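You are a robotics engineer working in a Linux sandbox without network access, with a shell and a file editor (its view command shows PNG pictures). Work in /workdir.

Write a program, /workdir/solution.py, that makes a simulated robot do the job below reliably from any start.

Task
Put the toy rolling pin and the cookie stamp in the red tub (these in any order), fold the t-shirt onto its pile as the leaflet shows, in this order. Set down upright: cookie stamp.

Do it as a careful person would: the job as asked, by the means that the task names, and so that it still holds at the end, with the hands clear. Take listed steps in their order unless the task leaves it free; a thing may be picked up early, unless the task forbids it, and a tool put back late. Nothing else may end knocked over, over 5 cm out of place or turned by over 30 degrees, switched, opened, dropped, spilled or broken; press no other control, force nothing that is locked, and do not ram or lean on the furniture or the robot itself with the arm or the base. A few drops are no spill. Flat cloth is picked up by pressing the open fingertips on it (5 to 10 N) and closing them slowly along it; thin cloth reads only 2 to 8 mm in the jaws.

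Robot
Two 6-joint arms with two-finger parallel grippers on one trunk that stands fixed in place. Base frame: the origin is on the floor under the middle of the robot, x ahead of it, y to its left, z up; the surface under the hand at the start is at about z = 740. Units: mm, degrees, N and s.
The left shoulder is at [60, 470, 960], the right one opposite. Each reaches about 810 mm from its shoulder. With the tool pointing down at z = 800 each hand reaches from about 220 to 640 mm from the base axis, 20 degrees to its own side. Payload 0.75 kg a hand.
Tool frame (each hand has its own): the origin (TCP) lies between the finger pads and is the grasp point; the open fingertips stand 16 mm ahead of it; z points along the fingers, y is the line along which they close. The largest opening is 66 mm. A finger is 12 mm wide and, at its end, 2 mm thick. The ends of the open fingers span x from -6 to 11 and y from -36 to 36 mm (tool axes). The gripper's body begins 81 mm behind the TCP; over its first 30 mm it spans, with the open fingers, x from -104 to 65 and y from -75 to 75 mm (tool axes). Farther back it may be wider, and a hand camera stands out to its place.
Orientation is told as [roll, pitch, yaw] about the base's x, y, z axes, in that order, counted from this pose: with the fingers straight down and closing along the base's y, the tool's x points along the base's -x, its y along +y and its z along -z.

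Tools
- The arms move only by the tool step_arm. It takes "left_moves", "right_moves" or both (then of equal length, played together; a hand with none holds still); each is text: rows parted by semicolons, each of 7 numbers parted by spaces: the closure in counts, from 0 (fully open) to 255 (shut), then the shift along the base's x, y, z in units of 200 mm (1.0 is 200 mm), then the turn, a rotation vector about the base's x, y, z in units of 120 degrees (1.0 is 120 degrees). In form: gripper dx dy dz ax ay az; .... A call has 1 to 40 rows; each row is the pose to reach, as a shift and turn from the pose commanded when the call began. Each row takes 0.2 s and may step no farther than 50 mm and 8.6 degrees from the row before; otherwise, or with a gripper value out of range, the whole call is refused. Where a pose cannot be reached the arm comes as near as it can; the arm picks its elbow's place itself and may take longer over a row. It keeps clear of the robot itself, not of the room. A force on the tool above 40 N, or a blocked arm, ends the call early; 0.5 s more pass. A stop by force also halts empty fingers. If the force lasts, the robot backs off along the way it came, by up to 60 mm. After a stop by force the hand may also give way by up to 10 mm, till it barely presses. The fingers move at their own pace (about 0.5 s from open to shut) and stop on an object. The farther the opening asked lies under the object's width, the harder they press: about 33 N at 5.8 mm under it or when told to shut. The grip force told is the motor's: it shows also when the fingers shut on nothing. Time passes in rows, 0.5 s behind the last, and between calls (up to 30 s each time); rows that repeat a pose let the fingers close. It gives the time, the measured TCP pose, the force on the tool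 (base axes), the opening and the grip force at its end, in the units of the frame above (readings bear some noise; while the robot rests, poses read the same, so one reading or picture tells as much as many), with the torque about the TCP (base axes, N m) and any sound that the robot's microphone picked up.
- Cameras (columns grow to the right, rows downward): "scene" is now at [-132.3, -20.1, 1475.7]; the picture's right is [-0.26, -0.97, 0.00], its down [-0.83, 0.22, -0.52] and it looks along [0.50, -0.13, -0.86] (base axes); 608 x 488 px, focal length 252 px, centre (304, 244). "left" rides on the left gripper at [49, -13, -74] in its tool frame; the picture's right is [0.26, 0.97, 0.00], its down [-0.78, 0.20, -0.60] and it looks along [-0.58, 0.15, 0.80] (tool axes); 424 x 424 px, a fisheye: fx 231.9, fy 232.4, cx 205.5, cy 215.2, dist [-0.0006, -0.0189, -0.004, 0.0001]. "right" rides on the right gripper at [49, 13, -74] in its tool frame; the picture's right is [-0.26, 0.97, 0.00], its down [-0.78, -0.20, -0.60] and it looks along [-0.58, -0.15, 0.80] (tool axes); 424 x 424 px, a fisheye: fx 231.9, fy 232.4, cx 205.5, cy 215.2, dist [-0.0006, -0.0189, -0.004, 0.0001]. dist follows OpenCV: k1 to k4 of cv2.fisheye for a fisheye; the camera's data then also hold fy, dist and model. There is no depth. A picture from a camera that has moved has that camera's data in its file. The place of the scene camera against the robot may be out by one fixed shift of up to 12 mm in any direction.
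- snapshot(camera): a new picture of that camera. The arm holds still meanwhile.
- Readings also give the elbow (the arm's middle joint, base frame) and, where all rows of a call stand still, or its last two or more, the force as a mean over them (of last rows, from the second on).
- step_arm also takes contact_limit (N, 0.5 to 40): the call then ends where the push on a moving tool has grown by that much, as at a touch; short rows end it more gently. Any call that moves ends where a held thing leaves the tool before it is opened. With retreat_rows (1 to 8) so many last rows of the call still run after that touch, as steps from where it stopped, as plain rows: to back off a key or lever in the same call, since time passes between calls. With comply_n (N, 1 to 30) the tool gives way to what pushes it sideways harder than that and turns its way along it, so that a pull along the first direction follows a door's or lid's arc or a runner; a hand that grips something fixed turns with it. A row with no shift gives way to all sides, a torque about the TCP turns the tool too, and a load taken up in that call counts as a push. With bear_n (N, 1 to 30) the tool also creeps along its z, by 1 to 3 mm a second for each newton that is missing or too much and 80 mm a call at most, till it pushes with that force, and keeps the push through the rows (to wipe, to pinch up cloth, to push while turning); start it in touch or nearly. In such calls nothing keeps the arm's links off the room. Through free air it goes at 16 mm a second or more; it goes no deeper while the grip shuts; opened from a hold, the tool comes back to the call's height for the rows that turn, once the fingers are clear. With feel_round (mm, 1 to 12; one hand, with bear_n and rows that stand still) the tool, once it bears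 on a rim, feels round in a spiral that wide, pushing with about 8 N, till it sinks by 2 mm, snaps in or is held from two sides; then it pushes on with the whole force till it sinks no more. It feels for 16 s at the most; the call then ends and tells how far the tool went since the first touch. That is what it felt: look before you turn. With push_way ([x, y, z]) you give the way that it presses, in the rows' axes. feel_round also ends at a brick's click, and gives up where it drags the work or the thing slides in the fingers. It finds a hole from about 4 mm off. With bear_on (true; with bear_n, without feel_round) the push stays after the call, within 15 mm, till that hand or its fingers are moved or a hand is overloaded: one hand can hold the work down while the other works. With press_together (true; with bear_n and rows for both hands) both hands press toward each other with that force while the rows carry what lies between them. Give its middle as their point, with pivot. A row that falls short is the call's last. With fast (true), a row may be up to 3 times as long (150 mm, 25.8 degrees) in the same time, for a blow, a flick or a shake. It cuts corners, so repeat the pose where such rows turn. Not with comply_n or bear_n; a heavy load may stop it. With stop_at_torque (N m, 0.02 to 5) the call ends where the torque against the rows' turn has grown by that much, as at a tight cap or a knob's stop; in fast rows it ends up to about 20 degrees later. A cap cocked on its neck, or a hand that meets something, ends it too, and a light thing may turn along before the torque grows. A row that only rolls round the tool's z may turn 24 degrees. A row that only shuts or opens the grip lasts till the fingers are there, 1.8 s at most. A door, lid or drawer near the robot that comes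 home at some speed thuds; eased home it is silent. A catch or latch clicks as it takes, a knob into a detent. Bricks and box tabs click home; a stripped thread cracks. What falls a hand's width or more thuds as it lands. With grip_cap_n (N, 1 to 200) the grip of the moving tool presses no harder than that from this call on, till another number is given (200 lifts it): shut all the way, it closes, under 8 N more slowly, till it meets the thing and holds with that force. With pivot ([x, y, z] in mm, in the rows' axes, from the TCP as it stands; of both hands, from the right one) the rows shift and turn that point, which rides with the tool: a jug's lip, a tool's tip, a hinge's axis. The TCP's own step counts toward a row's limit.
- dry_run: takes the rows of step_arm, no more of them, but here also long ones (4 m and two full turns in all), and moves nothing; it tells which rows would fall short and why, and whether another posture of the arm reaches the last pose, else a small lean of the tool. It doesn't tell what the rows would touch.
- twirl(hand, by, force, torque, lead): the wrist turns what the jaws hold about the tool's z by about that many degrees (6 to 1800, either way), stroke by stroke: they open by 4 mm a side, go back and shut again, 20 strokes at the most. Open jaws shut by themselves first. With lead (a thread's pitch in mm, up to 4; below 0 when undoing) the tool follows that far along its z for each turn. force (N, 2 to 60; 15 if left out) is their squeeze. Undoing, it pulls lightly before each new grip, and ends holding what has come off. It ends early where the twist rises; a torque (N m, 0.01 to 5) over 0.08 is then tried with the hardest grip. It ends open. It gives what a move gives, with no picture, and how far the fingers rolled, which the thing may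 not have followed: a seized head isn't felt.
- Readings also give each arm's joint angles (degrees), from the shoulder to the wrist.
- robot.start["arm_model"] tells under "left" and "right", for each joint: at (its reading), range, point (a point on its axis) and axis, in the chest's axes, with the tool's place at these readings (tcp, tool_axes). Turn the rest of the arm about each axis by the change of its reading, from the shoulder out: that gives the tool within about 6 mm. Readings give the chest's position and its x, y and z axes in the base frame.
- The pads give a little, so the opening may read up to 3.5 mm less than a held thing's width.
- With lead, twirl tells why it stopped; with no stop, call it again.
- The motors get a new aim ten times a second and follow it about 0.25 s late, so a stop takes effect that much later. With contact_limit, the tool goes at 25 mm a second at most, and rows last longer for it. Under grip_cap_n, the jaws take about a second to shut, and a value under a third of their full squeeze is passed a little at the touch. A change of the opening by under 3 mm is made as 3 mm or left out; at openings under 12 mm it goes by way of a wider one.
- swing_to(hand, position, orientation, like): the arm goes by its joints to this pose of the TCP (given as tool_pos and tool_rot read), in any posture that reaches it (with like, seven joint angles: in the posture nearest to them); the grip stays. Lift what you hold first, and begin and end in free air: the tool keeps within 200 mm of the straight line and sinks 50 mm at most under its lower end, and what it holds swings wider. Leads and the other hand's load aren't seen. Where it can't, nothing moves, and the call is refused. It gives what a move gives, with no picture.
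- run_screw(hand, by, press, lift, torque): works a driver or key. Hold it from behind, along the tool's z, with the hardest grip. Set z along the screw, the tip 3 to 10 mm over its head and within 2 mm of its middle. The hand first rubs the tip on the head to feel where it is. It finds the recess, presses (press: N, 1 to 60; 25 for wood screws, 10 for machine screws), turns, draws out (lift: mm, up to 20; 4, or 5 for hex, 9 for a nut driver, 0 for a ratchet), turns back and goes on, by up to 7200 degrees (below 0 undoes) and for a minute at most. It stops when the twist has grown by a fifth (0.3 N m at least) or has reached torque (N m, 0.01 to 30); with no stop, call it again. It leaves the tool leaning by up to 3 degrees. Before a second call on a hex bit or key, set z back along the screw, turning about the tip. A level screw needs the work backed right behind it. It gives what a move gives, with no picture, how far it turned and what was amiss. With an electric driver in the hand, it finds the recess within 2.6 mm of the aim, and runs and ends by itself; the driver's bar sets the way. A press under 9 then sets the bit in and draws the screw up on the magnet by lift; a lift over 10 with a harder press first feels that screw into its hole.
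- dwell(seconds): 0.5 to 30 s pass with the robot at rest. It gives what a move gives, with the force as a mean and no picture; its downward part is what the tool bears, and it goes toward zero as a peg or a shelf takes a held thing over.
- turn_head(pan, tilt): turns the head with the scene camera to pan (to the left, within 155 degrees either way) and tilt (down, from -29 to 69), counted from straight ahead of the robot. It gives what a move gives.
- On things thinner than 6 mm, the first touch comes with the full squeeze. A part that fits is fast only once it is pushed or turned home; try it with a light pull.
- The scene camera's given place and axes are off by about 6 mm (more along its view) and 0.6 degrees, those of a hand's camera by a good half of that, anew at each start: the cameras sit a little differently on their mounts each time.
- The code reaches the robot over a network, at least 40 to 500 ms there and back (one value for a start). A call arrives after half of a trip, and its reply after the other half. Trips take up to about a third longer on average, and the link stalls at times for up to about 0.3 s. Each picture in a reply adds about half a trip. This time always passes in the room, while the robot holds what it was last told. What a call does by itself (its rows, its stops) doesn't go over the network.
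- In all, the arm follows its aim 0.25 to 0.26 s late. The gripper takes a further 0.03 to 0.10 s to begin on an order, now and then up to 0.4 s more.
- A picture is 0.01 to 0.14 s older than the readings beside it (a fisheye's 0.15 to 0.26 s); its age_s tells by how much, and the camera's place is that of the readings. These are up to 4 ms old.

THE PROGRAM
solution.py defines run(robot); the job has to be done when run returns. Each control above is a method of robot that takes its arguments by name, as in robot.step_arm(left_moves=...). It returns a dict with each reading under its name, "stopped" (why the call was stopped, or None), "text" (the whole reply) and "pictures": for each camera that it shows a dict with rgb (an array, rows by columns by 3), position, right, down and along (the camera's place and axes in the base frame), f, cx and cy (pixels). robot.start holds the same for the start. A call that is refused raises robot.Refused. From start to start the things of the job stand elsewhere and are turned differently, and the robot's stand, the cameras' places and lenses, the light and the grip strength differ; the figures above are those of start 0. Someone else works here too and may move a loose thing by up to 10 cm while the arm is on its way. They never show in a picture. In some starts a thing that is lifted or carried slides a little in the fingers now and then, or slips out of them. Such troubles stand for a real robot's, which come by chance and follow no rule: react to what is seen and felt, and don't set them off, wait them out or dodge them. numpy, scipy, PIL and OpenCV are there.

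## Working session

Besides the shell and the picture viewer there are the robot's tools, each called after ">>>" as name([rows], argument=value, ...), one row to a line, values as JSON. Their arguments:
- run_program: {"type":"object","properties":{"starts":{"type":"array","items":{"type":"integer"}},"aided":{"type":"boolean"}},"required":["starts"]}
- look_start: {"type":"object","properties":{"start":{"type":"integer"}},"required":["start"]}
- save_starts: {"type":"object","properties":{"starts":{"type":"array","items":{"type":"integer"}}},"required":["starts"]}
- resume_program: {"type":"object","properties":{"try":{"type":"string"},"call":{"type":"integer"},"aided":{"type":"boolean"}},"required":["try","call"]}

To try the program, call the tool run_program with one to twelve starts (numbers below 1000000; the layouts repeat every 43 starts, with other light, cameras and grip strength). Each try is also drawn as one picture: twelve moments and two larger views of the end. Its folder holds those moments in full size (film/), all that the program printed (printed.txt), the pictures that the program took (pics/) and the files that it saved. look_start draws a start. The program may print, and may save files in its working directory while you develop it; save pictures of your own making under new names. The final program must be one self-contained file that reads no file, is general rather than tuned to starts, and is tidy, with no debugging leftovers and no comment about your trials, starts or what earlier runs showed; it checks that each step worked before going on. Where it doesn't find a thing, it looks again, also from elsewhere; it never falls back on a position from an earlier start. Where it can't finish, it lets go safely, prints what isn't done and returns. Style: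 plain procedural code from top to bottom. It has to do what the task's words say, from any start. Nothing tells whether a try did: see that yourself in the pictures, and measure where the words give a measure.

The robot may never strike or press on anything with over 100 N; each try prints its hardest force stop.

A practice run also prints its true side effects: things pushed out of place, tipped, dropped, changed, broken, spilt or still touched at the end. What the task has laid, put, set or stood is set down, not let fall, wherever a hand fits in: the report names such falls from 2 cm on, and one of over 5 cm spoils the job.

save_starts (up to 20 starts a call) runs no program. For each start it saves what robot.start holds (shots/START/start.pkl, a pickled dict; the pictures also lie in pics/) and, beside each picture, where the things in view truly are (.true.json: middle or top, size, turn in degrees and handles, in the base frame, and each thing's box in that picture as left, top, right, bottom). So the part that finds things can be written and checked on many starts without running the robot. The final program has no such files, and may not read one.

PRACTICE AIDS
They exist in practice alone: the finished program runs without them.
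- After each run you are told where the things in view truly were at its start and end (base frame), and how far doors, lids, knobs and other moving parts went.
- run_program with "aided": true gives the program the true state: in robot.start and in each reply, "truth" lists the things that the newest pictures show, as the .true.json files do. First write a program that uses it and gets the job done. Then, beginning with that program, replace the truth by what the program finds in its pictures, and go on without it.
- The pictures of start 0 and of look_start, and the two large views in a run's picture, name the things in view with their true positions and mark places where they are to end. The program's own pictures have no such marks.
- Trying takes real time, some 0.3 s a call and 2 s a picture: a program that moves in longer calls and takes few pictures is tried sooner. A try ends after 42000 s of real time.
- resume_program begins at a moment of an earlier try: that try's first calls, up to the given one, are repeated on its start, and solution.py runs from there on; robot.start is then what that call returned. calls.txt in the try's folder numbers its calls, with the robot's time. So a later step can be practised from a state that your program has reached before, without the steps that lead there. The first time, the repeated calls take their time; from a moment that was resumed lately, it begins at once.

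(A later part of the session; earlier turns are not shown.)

```bash
cd /workdir && ls && ls q && wc -l src/* && cat mk.sh && grep -n "def square_up" -A75 src/d_shirt.py
```

```text
__pycache__
avg.py
avg2.py
cal.py
cal2.py
d_shirt_L.py.bak
default_job.txt
dev.py
e1.py
e10.py
e11.py
e2.py
e3.py
e4.py
e5.py
e6.py
e7.py
e8.py
e9.py
ed.py
fake.py
fk.py
g.sh
gr.py
h.sh
jm.py
jm2.py
jm3.py
jm4.py
job.py
job134.q
job134.txt
job_push.txt
job_tub.txt
k1.txt
lg.sh
lib.py
lib_old.py
log.txt
matches.png
mk.sh
mt.py
multi.py
off.py
pics
pl.sh
pp.py
pp.sh
pv.py
q
r.sh
reg.py
reg2.py
reg3.py
reg4.py
runs
seq.py
sheet.py
shots
solution.py
src
src_027
src_043
src_046
src_049
src_066
src_068
src_080
st.py
stage.py
start0
strips.py
t1.py
t2.py
t3.py
t4.py
t5.py
t6.py
t_held.py
t_in.py
t_st.py
tab.py
tiles.py
tk.sh
tubseq.py
v
views.py
wb.py
wb2.py
wb3.py
wb4.py
wid.py
  274 src/a_base.py
  166 src/b_vision.py
   66 src/c_calib.py
  197 src/c_toys.py
  407 src/d_shirt.py
   47 src/e_run.py
  142 src/z_dev.py
 1299 total
#!/bin/bash
cd /workdir
cat src/[a-e]_*.py > solution.py
[ "$1" = final ] || cat src/z_dev.py >> solution.py
python3 -m py_compile solution.py
298:def square_up(pile):
299-    """While the folded shirt is too wide for the pile, nudge in the side that stands out more. Gives its outline."""
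300-    outline = folded_outline(pile)
301-    for deepest in 54, 48, 42:
302-        if np.ptp(outline[:, 1]) < MOST_WIDTH and np.abs(outline[:, 1]).max() < MOST_SIDE:
303-            break
304-        facing = 90 if -outline[:, 1].min() > outline[:, 1].max() else -90
305-        out, inward = outline @ unit(-facing), unit(pile.yaw + facing)
306-        middle = pile.place + np.clip(outline[out > out.max() - 15, 0].mean(), -50, 45) * unit(pile.yaw)
307-        path = ((out.max() + 12, 100), (out.max() + 12, -10), (100, -10), (92, 5), (deepest, 8), (95, 15), (105, 110))
308-        move({"right": [way(at(middle - off * inward, PILE_TOP + height), pile.yaw + facing, 30 * inward, 50)
309-                        for off, height in path]}, step=20, touching=True)
310-        outline = folded_outline(pile)
311-    return outline
312-
313-
314-# ---------------------------------------------------------------- the pile
315-# The left hand cannot reach the pile's place, so the pile is pushed to the shirt and afterwards back.
316-
317-def find_pile(guess=(420, -520), shift=260):
318-    pile = search("pile", lambda camera: match(camera, yellowness(camera), PILE, at(guess, PILE_TOP - 13), 0, shift, 50, 150))
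319-    pile.yaw -= 2.5
320-    return pile
321-
322-
323-def feel_down(hand):
324-    """Lower the fingertips in small steps until they touch; gives their height."""
325-    for z in TABLE + 8, TABLE + 4, TABLE, TABLE - 4:
326-        if not go(hand, at(here(hand), z), step=12, touching=True) or state.reply[hand + "_wrist_force"][2] > 7:
327-            break
328-    return read_pose(hand)[2]
329-
330-
331-def push_pile(pile, goal, facing, most, clearance, lean):
332-    """Push the pile with the open fingertips at most so far along a smooth curve to the goal.
333-
334-    The fingers feel for the table first and stay just over it, or they would ride up the lowest shirt.
335-    facing is the way of the push, counted from the collar's. Gives the pose that the pile should then have.
336-    """
337-    normal, twist, chord = pile.yaw + facing, goal.yaw - pile.yaw, goal.place - pile.place
338-    off = wrap(heading(chord) - normal - twist / 2)
339-    skew, length = np.clip(off, -8, 8), span(chord)
340-    shares, pace = np.linspace(0, min(most / length, 1), 5), min(most, length) / 4
341-    bow = (off - skew) * np.clip(length / 50 - 1, 0, 1)
342-    bends = np.clip(np.diff(twist * shares + 6 * bow * shares * (1 - shares)), -0.4 * pace, 0.4 * pace)
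343-    offset = np.clip(220 * bends.mean() / pace + 3 * skew, -28, 28)
344-    place, side = at(pile.place, TABLE + 8), 102 if facing == 180 else 90
345-
346-    def fingers(back, height=0):
347-        point = place - (side + back) * unit(normal) + offset * unit(normal - 90) + height * UP
348-        return way(point, normal - 180 if facing == 180 else normal, lean * unit(normal), OPEN)
349-
350-    for room in clearance, clearance + 12:
351-        move({"right": [fingers(room, height) for height in (130, 45)]}, step=48)
352-        felt = feel_down("right")
353-        if felt < TABLE + 14:
354-            break
355-    else:
356-        return pile
357-    place[2] = min(felt + 1, TABLE + 10)
358-    ways = [fingers(room), fingers(0)]
359-    for bend in bends:
360-        place, normal = place + pace * unit(normal + 1.5 * skew + bend / 2), normal + bend
361-        ways.append(fingers(0))
362-    move({"right": ways + [fingers(room), fingers(room + 8, 110)]}, step=15, touching=True)
363-    return SimpleNamespace(place=at(place, pile.place[2]), yaw=normal - facing)
364-
365-
366-def steer_pile(pile, goal, near_enough, facing, clearance, lean, find):
367-    """Push the pile sideways to the goal in stages, allowing each time for how it strayed before."""
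368-    strayed, turned = np.zeros(3), 0
369-    for stage in range(7):
370-        remaining = (goal.place[1] - pile.place[1]) * np.sign(facing)
371-        if remaining < near_enough:
372-            break
373-        target = SimpleNamespace(place=goal.place - strayed * (1, 0, 0), yaw=goal.yaw - turned)
```

```bash
cd /workdir && cat src/a_base.py
```

```text
"""Put the rolling pin and the cookie stamp in the red tub, then fold the t-shirt onto its pile.

Lengths are in mm, angles in degrees, forces in N, all in the robot's base frame.
"""
from types import SimpleNamespace

import cv2
import numpy as np
from scipy.optimize import least_squares
from scipy.spatial.transform import Rotation
from scipy.stats import theilslopes

HANDS = ("left", "right")
SHOULDER = {"left": np.array([60.0, 470, 960]), "right": np.array([60.0, -470, 960])}
PARKED = {"left": (300, 440, 980), "right": (300, -620, 980)}
UPPER_ARM, FOREARM, WRIST_TO_TCP, TCP_TO_TIPS = 306, 300, 200, 16
FINGERS_DOWN = np.diag([-1.0, 1, -1])
UP = np.array([0, 0, 1.0])
OPEN = 66

TABLE = 740
CLOTH = TABLE + 2
PILE_TOP = TABLE + 41
PACKET_TOP = PILE_TOP + 14
TUB_FLOOR = TABLE + 4
TUB_RIM = TABLE + 45

state = SimpleNamespace()


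class Trouble(Exception):
    """A step did not work and cannot be put right."""


# ---------------------------------------------------------------- geometry

def unit(angle):
    return np.array([np.cos(np.radians(angle)), np.sin(np.radians(angle)), 0])


def heading(vector):
    return np.degrees(np.arctan2(vector[1], vector[0]))


def span(vector):
    """Length of the level part of a vector."""
    return np.hypot(vector[0], vector[1])


def wrap(angle, period=360):
    return (angle + period / 2) % period - period / 2


def at(point, z):
    return np.array([point[0], point[1], z], float)


def turn(rotation_vector):
    return Rotation.from_rotvec(rotation_vector, degrees=True).as_matrix()


def turn_between(first, second):
    return Rotation.from_matrix(second @ first.T).as_rotvec(degrees=True)


def bearing(hand, point):
    return heading(point[:3] - SHOULDER[hand])


def reach(hand, point):
    return span(point[:3] - SHOULDER[hand])


# ---------------------------------------------------------------- arms
# A pose is [x, y, z, yaw, lean x, lean y, opening]: where the fingertips are, how the hand is
# turned about the vertical, which way and how far the fingers point out of it, and the jaws' gap.

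def way(point=None, yaw=None, lean=None, opening=None):
    """A waypoint; what is left out stays as it was."""
    pose = np.full(7, np.nan)
    if point is not None:
        pose[:3] = point
    if yaw is not None:
        pose[3] = yaw
    if lean is not None:
        pose[4:6] = np.broadcast_to(lean, 3)[:2]
    if opening is not None:
        pose[6] = opening
    return pose


def tool_frame(pose):
    axes = turn([pose[5], -pose[4], 0]) @ turn(pose[3] * UP) @ FINGERS_DOWN
    return pose[:3] - TCP_TO_TIPS * axes[:, 2], axes


def read_frame(hand):
    axes = Rotation.from_euler("xyz", state.reply[hand + "_tool_rot"], degrees=True).as_matrix() @ FINGERS_DOWN
    return np.array(state.reply[hand + "_tool_pos"], float), axes


def read_pose(hand):
    """The hand's true pose, by its reading and its joints' known errors."""
    tcp, axes = read_frame(hand)
    rotation, shift = bend(hand, tcp, axes, state.errors[hand])
    tcp, axes = rotation @ tcp + shift, rotation @ axes
    fingers = axes[:, 2]
    lean = np.degrees(np.arccos(np.clip(-fingers[2], -1, 1))) * unit(heading(fingers))
    level = turn([lean[1], -lean[0], 0]).T @ axes @ FINGERS_DOWN
    tips = tcp + TCP_TO_TIPS * fingers
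    outward = bearing(hand, tips)
    return way(tips, outward + wrap(heading(level[:, 0]) - outward), lean, gap(hand))


def gap(hand):
    return state.reply[hand + "_gripper_width"]


def here(hand):
    """Where the fingertips were last sent."""
    return state.pose[hand][:3].copy()


def slack(hand, pose):
    """How far inside its reach the wrist is at this pose."""
    tilt = np.radians(span(pose[4:6]))
    fingers = np.sin(tilt) * unit(heading(pose[4:6])) - np.cos(tilt) * UP
    wrist = pose[:3] - (WRIST_TO_TCP + TCP_TO_TIPS) * fingers - SHOULDER[hand]
    stretched = 593 - np.linalg.norm(wrist)
    lowered = 298 - np.hypot(max(span(wrist) - 301, 0), wrist[2] - 54)
    return min(stretched, lowered) if wrist[2] < 92 else stretched


def lean_to_reach(hand, pose):
    """The further outward lean that brings a pose within reach, or nearest to it."""
    outward = unit(bearing(hand, pose))[:2]
    limit = np.clip(55 + 0.4 * (pose[2] - TABLE - 20), 55, 84)
    best, most = 0, -np.inf
    for extra in range(88):
        leaning = pose.copy()
        leaning[4:6] += extra * outward
        if most >= 0 or span(leaning[4:6]) > limit:
            break
        room = slack(hand, leaning)
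        if room > most:
            best, most = extra, room
    return best


def arm_angles(hand, tcp, axes):
    """Swing, upper arm elevation and elbow bend at this tool frame, and the wrist's level reach."""
    wrist = tcp - WRIST_TO_TCP * axes[:, 2] - SHOULDER[hand]
    out, length = span(wrist), min(np.linalg.norm(wrist), UPPER_ARM + FOREARM - 0.1)
    upper = np.arctan2(wrist[2], out) + np.arccos((UPPER_ARM**2 + length**2 - FOREARM**2) / (2 * UPPER_ARM * length))
    fore = np.arctan2(wrist[2] - UPPER_ARM * np.sin(upper), out - UPPER_ARM * np.cos(upper))
    return np.array([heading(wrist), np.degrees(upper), np.degrees(upper - fore)]), out


def bend(hand, tcp, axes, angles):
    """The rotation and shift that small turns of the six joints give to all that rides on the hand."""
    (swing, upper, _), _ = arm_angles(hand, tcp, axes)
    shoulder, wrist, hinge = SHOULDER[hand], tcp - WRIST_TO_TCP * axes[:, 2], unit(swing - 90)
    elbow = shoulder + UPPER_ARM * (np.cos(np.radians(upper)) * unit(swing) + np.sin(np.radians(upper)) * UP)
    joints = ((UP, shoulder), (hinge, shoulder), (-hinge, elbow),
              (wrist - elbow, wrist), (np.cross(wrist - elbow, axes[:, 2]), wrist), (axes[:, 2], wrist))
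    rotation, shift = np.eye(3), np.zeros(3)
    for (axis, pivot), angle in zip(joints, angles):
        step = turn(angle * axis / np.linalg.norm(axis))
        rotation, shift = rotation @ step, shift + rotation @ (pivot - step @ pivot)
    return rotation, shift


def aim(hand, pose, drag):
    """The tool frame to ask for so that the soft joints truly settle at this pose.

    drag tells for each big joint, from -1 to 1, which way it last moved against its friction.
    """
    tcp, axes = tool_frame(pose)
    load = arm_angles(hand, tcp, axes)[1] / 500
    lead = np.array([0, 1.5 * load, -0.35]) + drag * np.array([0.15, 0.55 + 0.65 * load, 0.45])
    rotation, shift = bend(hand, tcp, axes, np.r_[lead, 0, 0, 0] - state.errors[hand])
    return rotation @ tcp + shift, rotation @ axes


def resync(hand):
    """Take the hand's reading as its pose, as after a stop."""
    state.pose[hand][:6] = read_pose(hand)[:6]
    state.sent[hand] = aim(hand, state.pose[hand], state.drag[hand] / 2)


def row_text(frames):
    """step_arm rows that lead from the first (tcp, axes, opening) through the others."""
    start, start_axes, _ = frames[0]
    rows = []
    for tcp, axes, opening in frames[1:]:
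        numbers = np.r_[(tcp - start) / 200, turn_between(start_axes, axes) / 120]
        rows.append(" ".join([str(round(255 * (1 - opening / OPEN)))] + [f"{n:.5f}" for n in numbers]))
    return ";".join(rows)


def play(poses, touching, pressing):
    """Send one list of poses a hand, in step; false if the arms were stopped on the way."""
    frames = {hand: [(*state.sent[hand], 0)] for hand in poses}
    for together in zip(*poses.values()):
        steps = {}
        for hand, pose in zip(poses, together):
            if not pressing:
                moved = arm_angles(hand, *tool_frame(pose))[0] - arm_angles(hand, *tool_frame(state.pose[hand]))[0]
                state.drag[hand] = np.clip(state.drag[hand] + moved / 0.3, -1, 1)
            state.pose[hand] = pose.copy()
            tcp, axes = aim(hand, pose, state.drag[hand])
            steps[hand] = tcp - frames[hand][-1][0], turn_between(frames[hand][-1][1], axes)
        parts = 1 + int(max(max(np.linalg.norm(d) / 49.5, np.linalg.norm(r) / 8.5) for d, r in steps.values()))
        for hand, (shift, rotation) in steps.items():
            for _ in range(parts):
                tcp, axes, _ = frames[hand][-1]
                frames[hand].append((tcp + shift / parts, turn(rotation / parts) @ axes, state.pose[hand][6]))
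    for first in range(0, len(next(iter(frames.values()))) - 1, 40):
        moves = {hand + "_moves": row_text(frames[hand][first:first + 41]) for hand in poses}
        state.reply = state.robot.step_arm(**moves)
        if state.reply["stopped"] or "out of reach" in state.reply["text"]:
            for hand in poses:
                resync(hand)
            return False
    for hand in poses:
        tcp, axes, _ = frames[hand][-1]
        state.sent[hand] = tcp + (0 if touching or pressing else read_pose(hand)[:3] - here(hand)), axes
    return True


def move(ways, step=40, touching=False, pressing=False):
    """Lead the hands through their waypoints together, leaning outward where reach calls for it.

    In free air the error that is left is made up for in the next move; touching and pressing
    moves keep theirs, since it is what pushes.
    """
    legs, fine = len(next(iter(ways.values()))), 12
    ticks = np.arange(legs * fine + 1)
    tracks, cost = {}, np.full(legs * fine, 1e-6)
    for hand, waypoints in ways.items():
        keys = [state.pose[hand]]
        for waypoint in waypoints:
            keys.append(np.where(np.isnan(waypoint), keys[-1], waypoint))
        track = np.stack([np.interp(ticks, ticks[::fine], column) for column in np.transpose(keys)], 1)
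        needed = np.array([0] + [lean_to_reach(hand, pose) for pose in track[1:]], float)
        gone = np.r_[0, np.cumsum(np.linalg.norm(np.diff(track[:, :3], axis=0), axis=1))]
        eased = np.max(needed - 0.3 * np.abs(gone[:, None] - gone), 1)
        eased = np.minimum(eased, np.minimum(0.6 * gone, needed[-1] + 0.6 * (gone[-1] - gone)))
        for pose, extra in zip(track, np.maximum(needed, eased)):
            pose[4:6] += extra * unit(bearing(hand, pose))[:2]
        frames = [tool_frame(pose) for pose in track]
        for i, ((tcp, axes), (next_tcp, next_axes)) in enumerate(zip(frames, frames[1:])):
            cost[i] = max(cost[i], np.linalg.norm(next_tcp - tcp) / step, np.linalg.norm(turn_between(axes, next_axes)) / 8)
        tracks[hand] = track
    stops = []
    for leg in range(legs):
        spent = np.r_[0, np.cumsum(cost[leg * fine:(leg + 1) * fine])]
        rows = max(1, int(np.ceil(spent[-1] - 0.02)))
        stops += list(leg * fine + np.interp(np.arange(1, rows + 1) / rows * spent[-1], spent, ticks[:fine + 1]))
    poses = {hand: np.stack([np.interp(stops, ticks, column) for column in track.T], 1) for hand, track in tracks.items()}
    return play(poses, touching, pressing)


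def go(hand, point=None, yaw=None, lean=None, opening=None, **how):
    return move({hand: [way(point, yaw, lean, opening)]}, **how)


def park(*hands):
    """Raise the hands and take them out of the head camera's view of the table."""
    away = [hand for hand in hands if np.linalg.norm(here(hand) - PARKED[hand]) > 1]
    if away:
        move({hand: [way(at(here(hand), max(here(hand)[2], TABLE + 130))), way(PARKED[hand], 0, 0)] for hand in away}, step=48)
```

```bash
cd /workdir && cat src/d_shirt.py src/e_run.py
```

```text
# ---------------------------------------------------------------- cloth

# The hands' way as they lay the strip down: to the right, height, and what each mm of further width adds to these.
TO_AND_FRO = ((3, 362, 2, 0), (18, 300, 2, 0), (188, 140, 1, 1), (138, 115, 0.85, 0.8),
              (92, 75, 0.55, 0.5), (43, 40, 0.25, 0.2), (0, 18, 0, 0))
HEM_GRIP, SHOULDER_GRIP = (20, 74), (357, 76)
STRIP_WIDTH = 154
# The hands' way as they lay the doubled strip on the pile: along the pile from its middle, and height over it.
ONTO_PILE = ((105, 207), (100, 182), (30, 127), (-35, 67), (-80, 18))
PINCH_LEANS, CARRY_LEANS = (25, 20), (30, 29)
MOST_WIDTH, MOST_SIDE = 210, 116  # of the folded shirt's outline, which looks a little larger than it is


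def trace_shirt(camera, z):
    """The outline of the largest teal patch on the table, and those of the print in it."""
    middle, half, grain = at((450, -200), z), 400, 1.5
    patch = (plan_view(camera, tealness(camera), middle, half, grain) > 0.5).astype(np.uint8)
    contours, family = cv2.findContours(patch, cv2.RETR_CCOMP, cv2.CHAIN_APPROX_NONE)
    if not contours:
        return None
    areas = [cv2.contourArea(contour) * grain**2 for contour in contours]
    largest = np.argmax(areas)
    chosen = [largest] + [i for i, parent in enumerate(family[0, :, 3]) if parent == largest and areas[i] > 300]
    outlines = [middle + grain * np.c_[contours[i][:, 0, ::-1] - half, np.zeros(len(contours[i]))] for i in chosen]
    return SimpleNamespace(outlines=outlines, points=outlines[0], fit=areas[largest] / 25000)


def shirt_outlines(z):
    return search("t-shirt", lambda camera: trace_shirt(camera, z)).outlines


def edge(points, along, outward, start, end):
    """Middle and heading of the outline's outward side between two shares of its length."""
    length, out = points @ along, points @ outward
    share = (length - length.min()) / np.ptp(length)
    stretch = (share > start) & (share < end)
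    side = stretch & (out > (out[stretch].min() + out[stretch].max()) / 2)
    slope = np.polyfit(length[side], out[side], 1)[0]
    return points[side].mean(0), heading(along + slope * outward)


def flat_shirt(camera, origin, guess, yaw, shift, twist, radius):
    """Where the spread shirt's point origin lies, and which way its collar points."""
    shape = [SHIRT[0] - at(origin, 0)]
    found = match(camera, tealness(camera), shape, at(guess, CLOTH + 1), yaw, shift, twist, radius)
    found.place = at(found.place, CLOTH)
    found.outlines = [found.place + shape[0] @ turn(found.yaw * UP).T]
    found.point = lambda u, v: found.place + (u - origin[0]) * unit(found.yaw) + (v - origin[1]) * unit(found.yaw + 90)
    return found


def find_flat_shirt():
    return search("t-shirt", lambda camera: flat_shirt(camera, (200, 0), at((500, -150), 0), 0, 250, 45, 300))


def outward_side(hand, point, yaw):
    """Of the two level directions square to the jaws' travel, the one away from the shoulder."""
    outward = bearing(hand, point)
    return unit(outward + wrap(yaw - outward, 180))


def grip_pose(hand, point, yaw, opening, most_lean, least_lean=0):
    """A pose with both fingertips flat on the cloth, turned from yaw only as far as reach needs."""
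    to_outward = wrap(bearing(hand, point) - yaw, 180)
    for share in np.linspace(0, 1, 21):
        angle = yaw + share * to_outward
        for lean in range(least_lean, (most_lean if share < 1 else 44) + 1):
            pose = way(at(point, TABLE - 10), angle, lean * outward_side(hand, point, angle), opening)
            if slack(hand, pose) >= 0:
                break
        if slack(hand, pose) >= 0:
            break
    pose[2] = point[2] + 8 * np.sin(np.radians(lean))
    return pose


def hover(grips, outlines):
    """Bring the fingers just over their places and shift these to where the cloth is seen from there.

    Gives that shift, or None if the cloth is not there.
    """
    move({hand: [pose + np.r_[height * UP, 0, 0, 0, 0] for height in (80, 28 + span(pose[4:6]))]
          for hand, pose in grips.items()}, step=45)
    shifts, weights = [], []
    for hand, pose in grips.items():
        camera, point = look(hand), at(pose, max(outlines[0][0, 2], CLOTH + 3))
        shape = [(outline - point) * (1, 1, 0) for outline in outlines]
        shape[0] = np.vstack([shape[0], shape[0] + (CLOTH + 3 - point[2]) * UP]) if point[2] > CLOTH + 5 else shape[0]
        seen = match(camera, tealness(camera), shape, point, 0, 30, 8, 95 if len(shape) == 1 else 135, blur=5)
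        shifts.append(seen.place - point)
        weights.append(max(seen.fit - 0.5, 0))
    if not any(weights):
        return None
    shift = np.average(shifts, 0, weights)
    for pose in grips.values():
        pose[:3] += shift
    return shift


def press(grips, force):
    """Lower the fingers onto the cloth; gives the points to aim at so that they press with that force."""
    move({hand: [way(pose[:3] + 14 * UP), way(pose[:3] - 5 * UP)] for hand, pose in grips.items()}, step=10, touching=True)
    return {hand: here(hand) - UP * np.clip((force - state.reply[hand + "_wrist_force"][2]) / 0.7, -3, 12) for hand in grips}


def pinch(grips, nudges, thickness=2.7, force=9):
    """Pinch the cloth through all its plies; a hand that catches too few tries again, shifted by its nudge."""
    empty = dict(grips)
    for attempt, enough in enumerate((thickness, 0.9 * thickness, 1.4)):
        low = press(empty, force + 2 * attempt)
        closing = ((0, 1), (1.2, 0.75), (0, 0.5), (1.2, 0.25), (0, 0), (-1.2, 0), (-2.4, 0), (-3.6, 0))
        if not move({hand: [way(low[hand] - deeper * UP, opening=share * pose[6]) for deeper, share in closing]
                     for hand, pose in empty.items()}, step=12, pressing=True):
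            move({hand: [way(opening=0), way(), way()] for hand in empty}, pressing=True)
        empty = {hand: pose for hand, pose in empty.items() if gap(hand) < enough}
        if not empty:
            return
        for hand, pose in empty.items():
            pose += np.r_[nudges[hand], 0, 0, 0, 4]
        move({hand: [way(opening=pose[6]), way(), way(at(here(hand), pose[2] + 20)), way(pose[:3] + 20 * UP)]
              for hand, pose in empty.items()}, step=20)
    raise Trouble("the t-shirt could not be pinched")


def carry(ways, step):
    move(ways, step)
    if state.reply["stopped"] or min(gap(hand) for hand in ways) < 1:
        raise Trouble("the t-shirt did not stay in the fingers")


def let_go(away, opening=26):
    """Open the jaws and draw the fingers out of the cloth, each hand toward its own side."""
    ways = {}
    for hand, side in away.items():
        point = here(hand)
        inward = np.clip(0.15 * (reach(hand, point) - 400), -20, 40) * unit(bearing(hand, point) + 180)
        ways[hand] = [way(opening=opening), way(point + 0.5 * UP), way(point + 12 * side + 12 * UP),
                      way(point + 20 * side + 48 * UP), way(point + 20 * side + inward + 115 * UP)]
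    move(ways, step=25, touching=True)


def take_hem(shirt):
    """Pinch the hem at the left fold line, first sliding the shirt nearer where the left hand could not hold it well.

    Gives the shirt as it then lies, and the hand's pose.
    """
    slid = False
    for _ in range(4):
        fold = shirt.point(*HEM_GRIP)
        shift = np.array([-np.clip(fold[0] - 290, 0, 31), -68 - fold[1], 0])
        if slid or shift[1] < 15:
            grips = {"left": grip_pose("left", fold, shirt.yaw, 40, 25)}
            if hover(grips, shirt.outlines) is not None:
                pinch(grips, {"left": 6 * unit(shirt.yaw)})
                return shirt, grips["left"]
        else:
            spot = shirt.point(36, 122)
            grips = {"left": grip_pose("left", spot, bearing("left", spot), 40, 42)}
            slid = hover(grips, shirt.outlines) is not None
            if slid:
                low, pose = press(grips, 7)["left"], grips["left"]
                end = way(low - 4 * UP + 1.1 * shift, pose[3] - 0.12 * shift[1], 0.6 * at(pose[4:6], 0))
                move({"left": [way(low), end]}, step=14, pressing=True)
        shirt = find_flat_shirt()
    raise Trouble("the t-shirt's hem is not where it was seen")


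def take_shoulder(shirt, hem):
    """Draw the shirt by its hem within the right hand's reach and pinch the shoulder at the same fold line."""
    shoulder = shirt.point(*SHOULDER_GRIP)
    pull = np.clip(1.4 * (reach("right", shoulder) - 650), 0, max(hem[0] - 280, 0)) * unit(heading(hem[:3] - shoulder))
    carry({"left": [way(at(hem, CLOTH + 14) + pull, lean=25 * unit(bearing("left", hem[:3] + pull)))]}, step=20)
    for shift in 50, 120:
        shirt = flat_shirt(look("scene"), (337, -60), shirt.point(337, -60) + pull, shirt.yaw, shift, 20, 200)
        grips = {"right": grip_pose("right", shirt.point(*SHOULDER_GRIP), shirt.yaw + 22, 40, 36)}
        if hover(grips, shirt.outlines) is not None:
            pinch(grips, {"right": -9 * unit(shirt.yaw)})
            return grips["right"]
        park("right")
    raise Trouble("the t-shirt's shoulder is not where it was seen")


def held_widths():
    """The strip's width at each of the hands that hold its left edge, or None if it is not in view."""
    hem, line = here("left"), here("right") - here("left")
    seen = trace_shirt(look("scene"), CLOTH + 8)
    if seen is None:
        return None
    along, leftward = ((seen.points - hem) @ unit(heading(line) + angle) for angle in (0, 90))
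    stations = [station for station in range(20, 280, 15) if np.any(np.abs(along - station) < 4)]
    if len(stations) < 12:
        return None
    cuts = [leftward[np.abs(along - station) < 4] for station in stations]
    slope, right = theilslopes([cut.min() for cut in cuts], stations, method="joint")[:2]
    left = np.median([cut.max() for cut in cuts[6:]])
    return left - right - slope * np.array([0, span(line)])


def laying_place(near, half, tub):
    """Middle and heading for the strip's left edge: as far to the left as the tub and the right hand's reach allow."""
    places = []
    for yaw in range(0, -15, -2):
        slope, far = np.tan(np.radians(yaw)), near + 2 * half * unit(yaw)[0]
        by_reach = SHOULDER["right"][1] + np.sqrt(730**2 - (far - SHOULDER["right"][0]) ** 2) - slope * (far - near)
        by_tub = tub.place[1] - 104 - slope * (tub.place[0] - 105 - near)
        places.append((at((near, min(by_reach, by_tub)), CLOTH) + half * unit(yaw), yaw))
    return max(places, key=lambda place: place[0][1])


def fold_sides_in(tub):
    """Lift the shirt by one fold line and lay it down to and fro, so that both sides turn to its back."""
    shirt = find_flat_shirt()
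    end_x = max(shirt.point(0, 0)[0] - 30, 310)
    shirt, left = take_hem(shirt)
    right = take_shoulder(shirt, left)
    hem, shoulder, clear = read_pose("left")[:3], right[:3], at(state.pose["left"][4:6], 0)
    start, half, first_yaw = (hem + shoulder) / 2, span(shoulder - hem) / 2 + 1, heading(shoulder - hem)
    end, last_yaw = laying_place(end_x, half, tub)

    def line(middle, yaw, out, height, left_lean):
        """Both hands' poses, each so far to the right of a line and so high over it."""
        ends = at(middle, CLOTH) + np.outer((-half, half), unit(yaw)) + np.outer(out, unit(yaw - 90)) + np.outer(height, UP)
        centre, taut = ends.mean(0), half * (ends[1] - ends[0]) / np.linalg.norm(ends[1] - ends[0])
        turned = heading(taut) - first_yaw
        return way(centre - taut, left[3] + turned, left_lean), way(centre + taut, right[3] + turned, 0)

    lift = [line(start, first_yaw, out, height, clear) for out, height in ((0, 40), (30, 160), (40, 290))]
    wider = np.array([-1.0, 8])
    for attempt in range(4):
        lay = [line(end, last_yaw, out + more_out * wider, height + more_up * wider, 25 * unit(-70))
               for out, height, more_out, more_up in TO_AND_FRO]
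        for lines in lift + lay[:1], lay[1:]:
            carry(dict(zip(HANDS, zip(*lines))), step=26)
        widths = held_widths()
        if widths is None or np.abs(widths - STRIP_WIDTH).max() < 6 + 2 * attempt:
            break
        lift, wider = lay[-2:0:-1], np.clip(wider + 0.6 * (STRIP_WIDTH - widths), -25, 45)
    let_go({hand: unit(last_yaw + 90) for hand in HANDS})


def measure_strip():
    """Axis, width and ends of the shirt with its sides folded in."""
    outlines = shirt_outlines(CLOTH + 10)
    outline = outlines[0]
    (left, left_yaw), (right, right_yaw) = (edge(outline, unit(0), unit(side), 0.2, 0.8) for side in (90, -90))
    yaw, middle = (left_yaw + right_yaw) / 2, at((left + right) / 2, CLOTH + 2)
    along = (outline - middle) @ unit(yaw)
    return SimpleNamespace(outlines=outlines, yaw=yaw, width=(left - right) @ unit(yaw + 90),
                           near=middle + along.min() * unit(yaw), far=middle + along.max() * unit(yaw))


def across(centre, yaw, half, leans, opening=None):
    """Poses for both hands on a line across the shirt, leaning toward each other."""
    return [way(centre + half * side + 8 * np.sin(np.radians(lean)) * UP, yaw - 90, -lean * side, opening)
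            for side, lean in zip((unit(yaw + 90), unit(yaw - 90)), leans)]


def laying_lines(pile, half):
    """The hands' way down onto the pile, kept within the left hand's reach, and how far that bends it."""
    lines, bent = [], 0
    for along, height in ONTO_PILE:
        centre = at(pile.place + along * unit(pile.yaw), PILE_TOP + height)
        left = centre + half * unit(pile.yaw + 90)
        short = max(reach("left", left) - min(751.5 + 0.25 * height, 785), 0)
        lines.append(across(centre - short * unit(bearing("left", left)), pile.yaw, half, CARRY_LEANS))
        bent = max(bent, short)
    return lines, bent


def fold_onto_pile(strip, pile):
    """Lift the strip by its middle and lay it on the pile, so that the hem comes to lie under the collar.

    The fingers hold the turned-in sides near their inner edges, or these would swing out as they hang.
    """
    if laying_lines(pile, 40)[1] > 40:
        raise Trouble("the pile could not be brought within reach of both hands")
    along = unit(strip.yaw)
    middle = (strip.near + strip.far) / 2 + 5 * along
    grips = dict(zip(HANDS, across(middle, strip.yaw, max(strip.width / 2 - 42, 35), PINCH_LEANS, 44)))
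    grips["left"] = grip_pose("left", at(grips["left"], CLOTH + 2), strip.yaw - 90, 44, PINCH_LEANS[0] + 1, PINCH_LEANS[0])
    shift = hover(grips, strip.outlines)
    if shift is None:
        raise Trouble("the half-folded t-shirt is not where it was seen")
    pile = SimpleNamespace(place=pile.place + shift + 3 * unit(pile.yaw + 90), yaw=pile.yaw)
    pinch(grips, {"left": 5 * unit(strip.yaw + 90), "right": 5 * unit(strip.yaw - 90)}, thickness=5, force=10)
    middle, half = (grips["left"] + grips["right"])[:3] / 2, span(grips["left"] - grips["right"]) / 2 + 5
    lift = [across(at(middle + out * along, CLOTH + height), strip.yaw, half, leans)
            for out, height, leans in ((0, 40, PINCH_LEANS), (10, 140, CARRY_LEANS), (-15, 240, CARRY_LEANS))]
    carry(dict(zip(HANDS, zip(*lift + laying_lines(pile, half)[0]))), step=45)
    let_go({hand: -unit(pile.yaw) for hand in HANDS}, opening=30)


def folded_outline(pile):
    """The folded shirt's outline, along and across the pile from its middle."""
    return (shirt_outlines(PACKET_TOP)[0] - pile.place) * (1, 1, 0) @ turn(pile.yaw * UP)


def square_up(pile):
    """While the folded shirt is too wide for the pile, nudge in the side that stands out more. Gives its outline."""
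    outline = folded_outline(pile)
    for deepest in 54, 48, 42:
        if np.ptp(outline[:, 1]) < MOST_WIDTH and np.abs(outline[:, 1]).max() < MOST_SIDE:
            break
        facing = 90 if -outline[:, 1].min() > outline[:, 1].max() else -90
        out, inward = outline @ unit(-facing), unit(pile.yaw + facing)
        middle = pile.place + np.clip(outline[out > out.max() - 15, 0].mean(), -50, 45) * unit(pile.yaw)
        path = ((out.max() + 12, 100), (out.max() + 12, -10), (100, -10), (92, 5), (deepest, 8), (95, 15), (105, 110))
        move({"right": [way(at(middle - off * inward, PILE_TOP + height), pile.yaw + facing, 30 * inward, 50)
                        for off, height in path]}, step=20, touching=True)
        outline = folded_outline(pile)
    return outline


# ---------------------------------------------------------------- the pile
# The left hand cannot reach the pile's place, so the pile is pushed to the shirt and afterwards back.

def find_pile(guess=(420, -520), shift=260):
    pile = search("pile", lambda camera: match(camera, yellowness(camera), PILE, at(guess, PILE_TOP - 13), 0, shift, 50, 150))
    pile.yaw -= 2.5
    return pile


def feel_down(hand):
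    """Lower the fingertips in small steps until they touch; gives their height."""
    for z in TABLE + 8, TABLE + 4, TABLE, TABLE - 4:
        if not go(hand, at(here(hand), z), step=12, touching=True) or state.reply[hand + "_wrist_force"][2] > 7:
            break
    return read_pose(hand)[2]


def push_pile(pile, goal, facing, most, clearance, lean):
    """Push the pile with the open fingertips at most so far along a smooth curve to the goal.

    The fingers feel for the table first and stay just over it, or they would ride up the lowest shirt.
    facing is the way of the push, counted from the collar's. Gives the pose that the pile should then have.
    """
    normal, twist, chord = pile.yaw + facing, goal.yaw - pile.yaw, goal.place - pile.place
    off = wrap(heading(chord) - normal - twist / 2)
    skew, length = np.clip(off, -8, 8), span(chord)
    shares, pace = np.linspace(0, min(most / length, 1), 5), min(most, length) / 4
    bow = (off - skew) * np.clip(length / 50 - 1, 0, 1)
    bends = np.clip(np.diff(twist * shares + 6 * bow * shares * (1 - shares)), -0.4 * pace, 0.4 * pace)
    offset = np.clip(220 * bends.mean() / pace + 3 * skew, -28, 28)
    place, side = at(pile.place, TABLE + 8), 102 if facing == 180 else 90

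    def fingers(back, height=0):
        point = place - (side + back) * unit(normal) + offset * unit(normal - 90) + height * UP
        return way(point, normal - 180 if facing == 180 else normal, lean * unit(normal), OPEN)

    for room in clearance, clearance + 12:
        move({"right": [fingers(room, height) for height in (130, 45)]}, step=48)
        felt = feel_down("right")
        if felt < TABLE + 14:
            break
    else:
        return pile
    place[2] = min(felt + 1, TABLE + 10)
    ways = [fingers(room), fingers(0)]
    for bend in bends:
        place, normal = place + pace * unit(normal + 1.5 * skew + bend / 2), normal + bend
        ways.append(fingers(0))
    move({"right": ways + [fingers(room), fingers(room + 8, 110)]}, step=15, touching=True)
    return SimpleNamespace(place=at(place, pile.place[2]), yaw=normal - facing)


def steer_pile(pile, goal, near_enough, facing, clearance, lean, find):
    """Push the pile sideways to the goal in stages, allowing each time for how it strayed before."""
    strayed, turned = np.zeros(3), 0
    for stage in range(7):
        remaining = (goal.place[1] - pile.place[1]) * np.sign(facing)
        if remaining < near_enough:
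            break
        target = SimpleNamespace(place=goal.place - strayed * (1, 0, 0), yaw=goal.yaw - turned)
        most = min(0.6 * remaining, 110) if remaining > 60 else remaining - 2
        expected = push_pile(pile, target, facing, most, clearance if stage == 0 else max(clearance, 28), lean)
        pile = find(expected)
        strayed = 0.4 * strayed + 0.5 * np.clip(pile.place - expected.place, -15, 15)
        turned = 0.4 * turned + 0.5 * np.clip(pile.yaw - expected.yaw, -7, 7)
    return pile


def fetch_pile(pile, strip):
    """Bring the pile beside the strip, turned so that both hands reach all over it."""
    beside = strip.outlines[0][np.abs(strip.outlines[0][:, 0] - 405) < 50]
    goal = SimpleNamespace(place=at((376, beside[:, 1].min() - 112), pile.place[2]), yaw=17)
    for _ in range(3):
        pile = steer_pile(pile, goal, 10, 90, 15, 15, lambda expected: find_pile(expected.place, 100))
        if laying_lines(pile, 40)[1] < 18 or pile.place[0] < goal.place[0] + 10:
            break
        pile = find_pile(push_pile(pile, goal, 180, pile.place[0] - goal.place[0], 25, 15).place, 100)
    return pile


def return_pile(pile, home, outline):
    """Push the pile back to its place, following it by the outline of the shirt on top, or else by its own."""
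    def find(expected):
        if outline is None:
            return find_pile(expected.place, 100)
        top = at(expected.place, PACKET_TOP)
        found = search("pile", lambda camera: match(camera, tealness(camera), [outline], top, expected.yaw, 90, 40, 150))
        return SimpleNamespace(place=at(found.place, home.place[2]), yaw=found.yaw)

    pile = steer_pile(pile, home, 17, -90, 38, 30, find)
    if span(home.place - pile.place) > 40 or abs(home.yaw - pile.yaw) > 22:
        raise Trouble("the pile is not back in its place")


# ---------------------------------------------------------------- the job

def begin(robot):
    state.robot, state.reply = robot, robot.start
    state.gains = {name: colour_gains(camera["rgb"]) for name, camera in robot.start["pictures"].items()}
    state.errors, state.head_error = {hand: np.zeros(6) for hand in HANDS}, np.zeros(3)
    state.pose = {hand: read_pose(hand) for hand in HANDS}
    state.drag = {hand: np.zeros(3) for hand in HANDS}
    state.sent = {hand: aim(hand, state.pose[hand], 0) for hand in HANDS}


def clear_hands():
    """Lower what the hands still hold, let go of it and take them away."""
    shut = [hand for hand in HANDS if state.pose[hand][6] == 0]
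    if shut:
        move({hand: [way(at(here(hand), min(here(hand)[2], PILE_TOP + 20)))] for hand in shut}, step=25, touching=True)
        move({hand: [way(opening=45), way()] for hand in shut}, touching=True)
    park(*HANDS)


def fold_shirt(tub):
    fold_sides_in(tub)
    strip, home = measure_strip(), find_pile()
    if abs(strip.width - PILE_SIZE[1] + 15) > 35:
        raise Trouble("the t-shirt's sides did not fold in")
    pile, outline = fetch_pile(home, strip), None
    try:
        fold_onto_pile(measure_strip(), pile)
        outline = square_up(pile)
    finally:
        clear_hands()
        return_pile(pile, home, outline)
    if np.abs(np.r_[outline.max(0)[:2], -outline.min(0)[:2]] - np.tile(PILE_SIZE / 2, 2)).max() > 28:
        raise Trouble("the t-shirt does not lie square on its pile")


def run(robot):
    begin(robot)
    to_do = ["put the toys in the tub", "fold the t-shirt onto its pile"]
    try:
        calibrate()
        tub = put_toys_in_tub()
        to_do.pop(0)
        fold_shirt(tub)
    except (Trouble, robot.Refused) as trouble:
        print(f"Not done: {'; '.join(to_do)} ({trouble}).")
    clear_hands()
```

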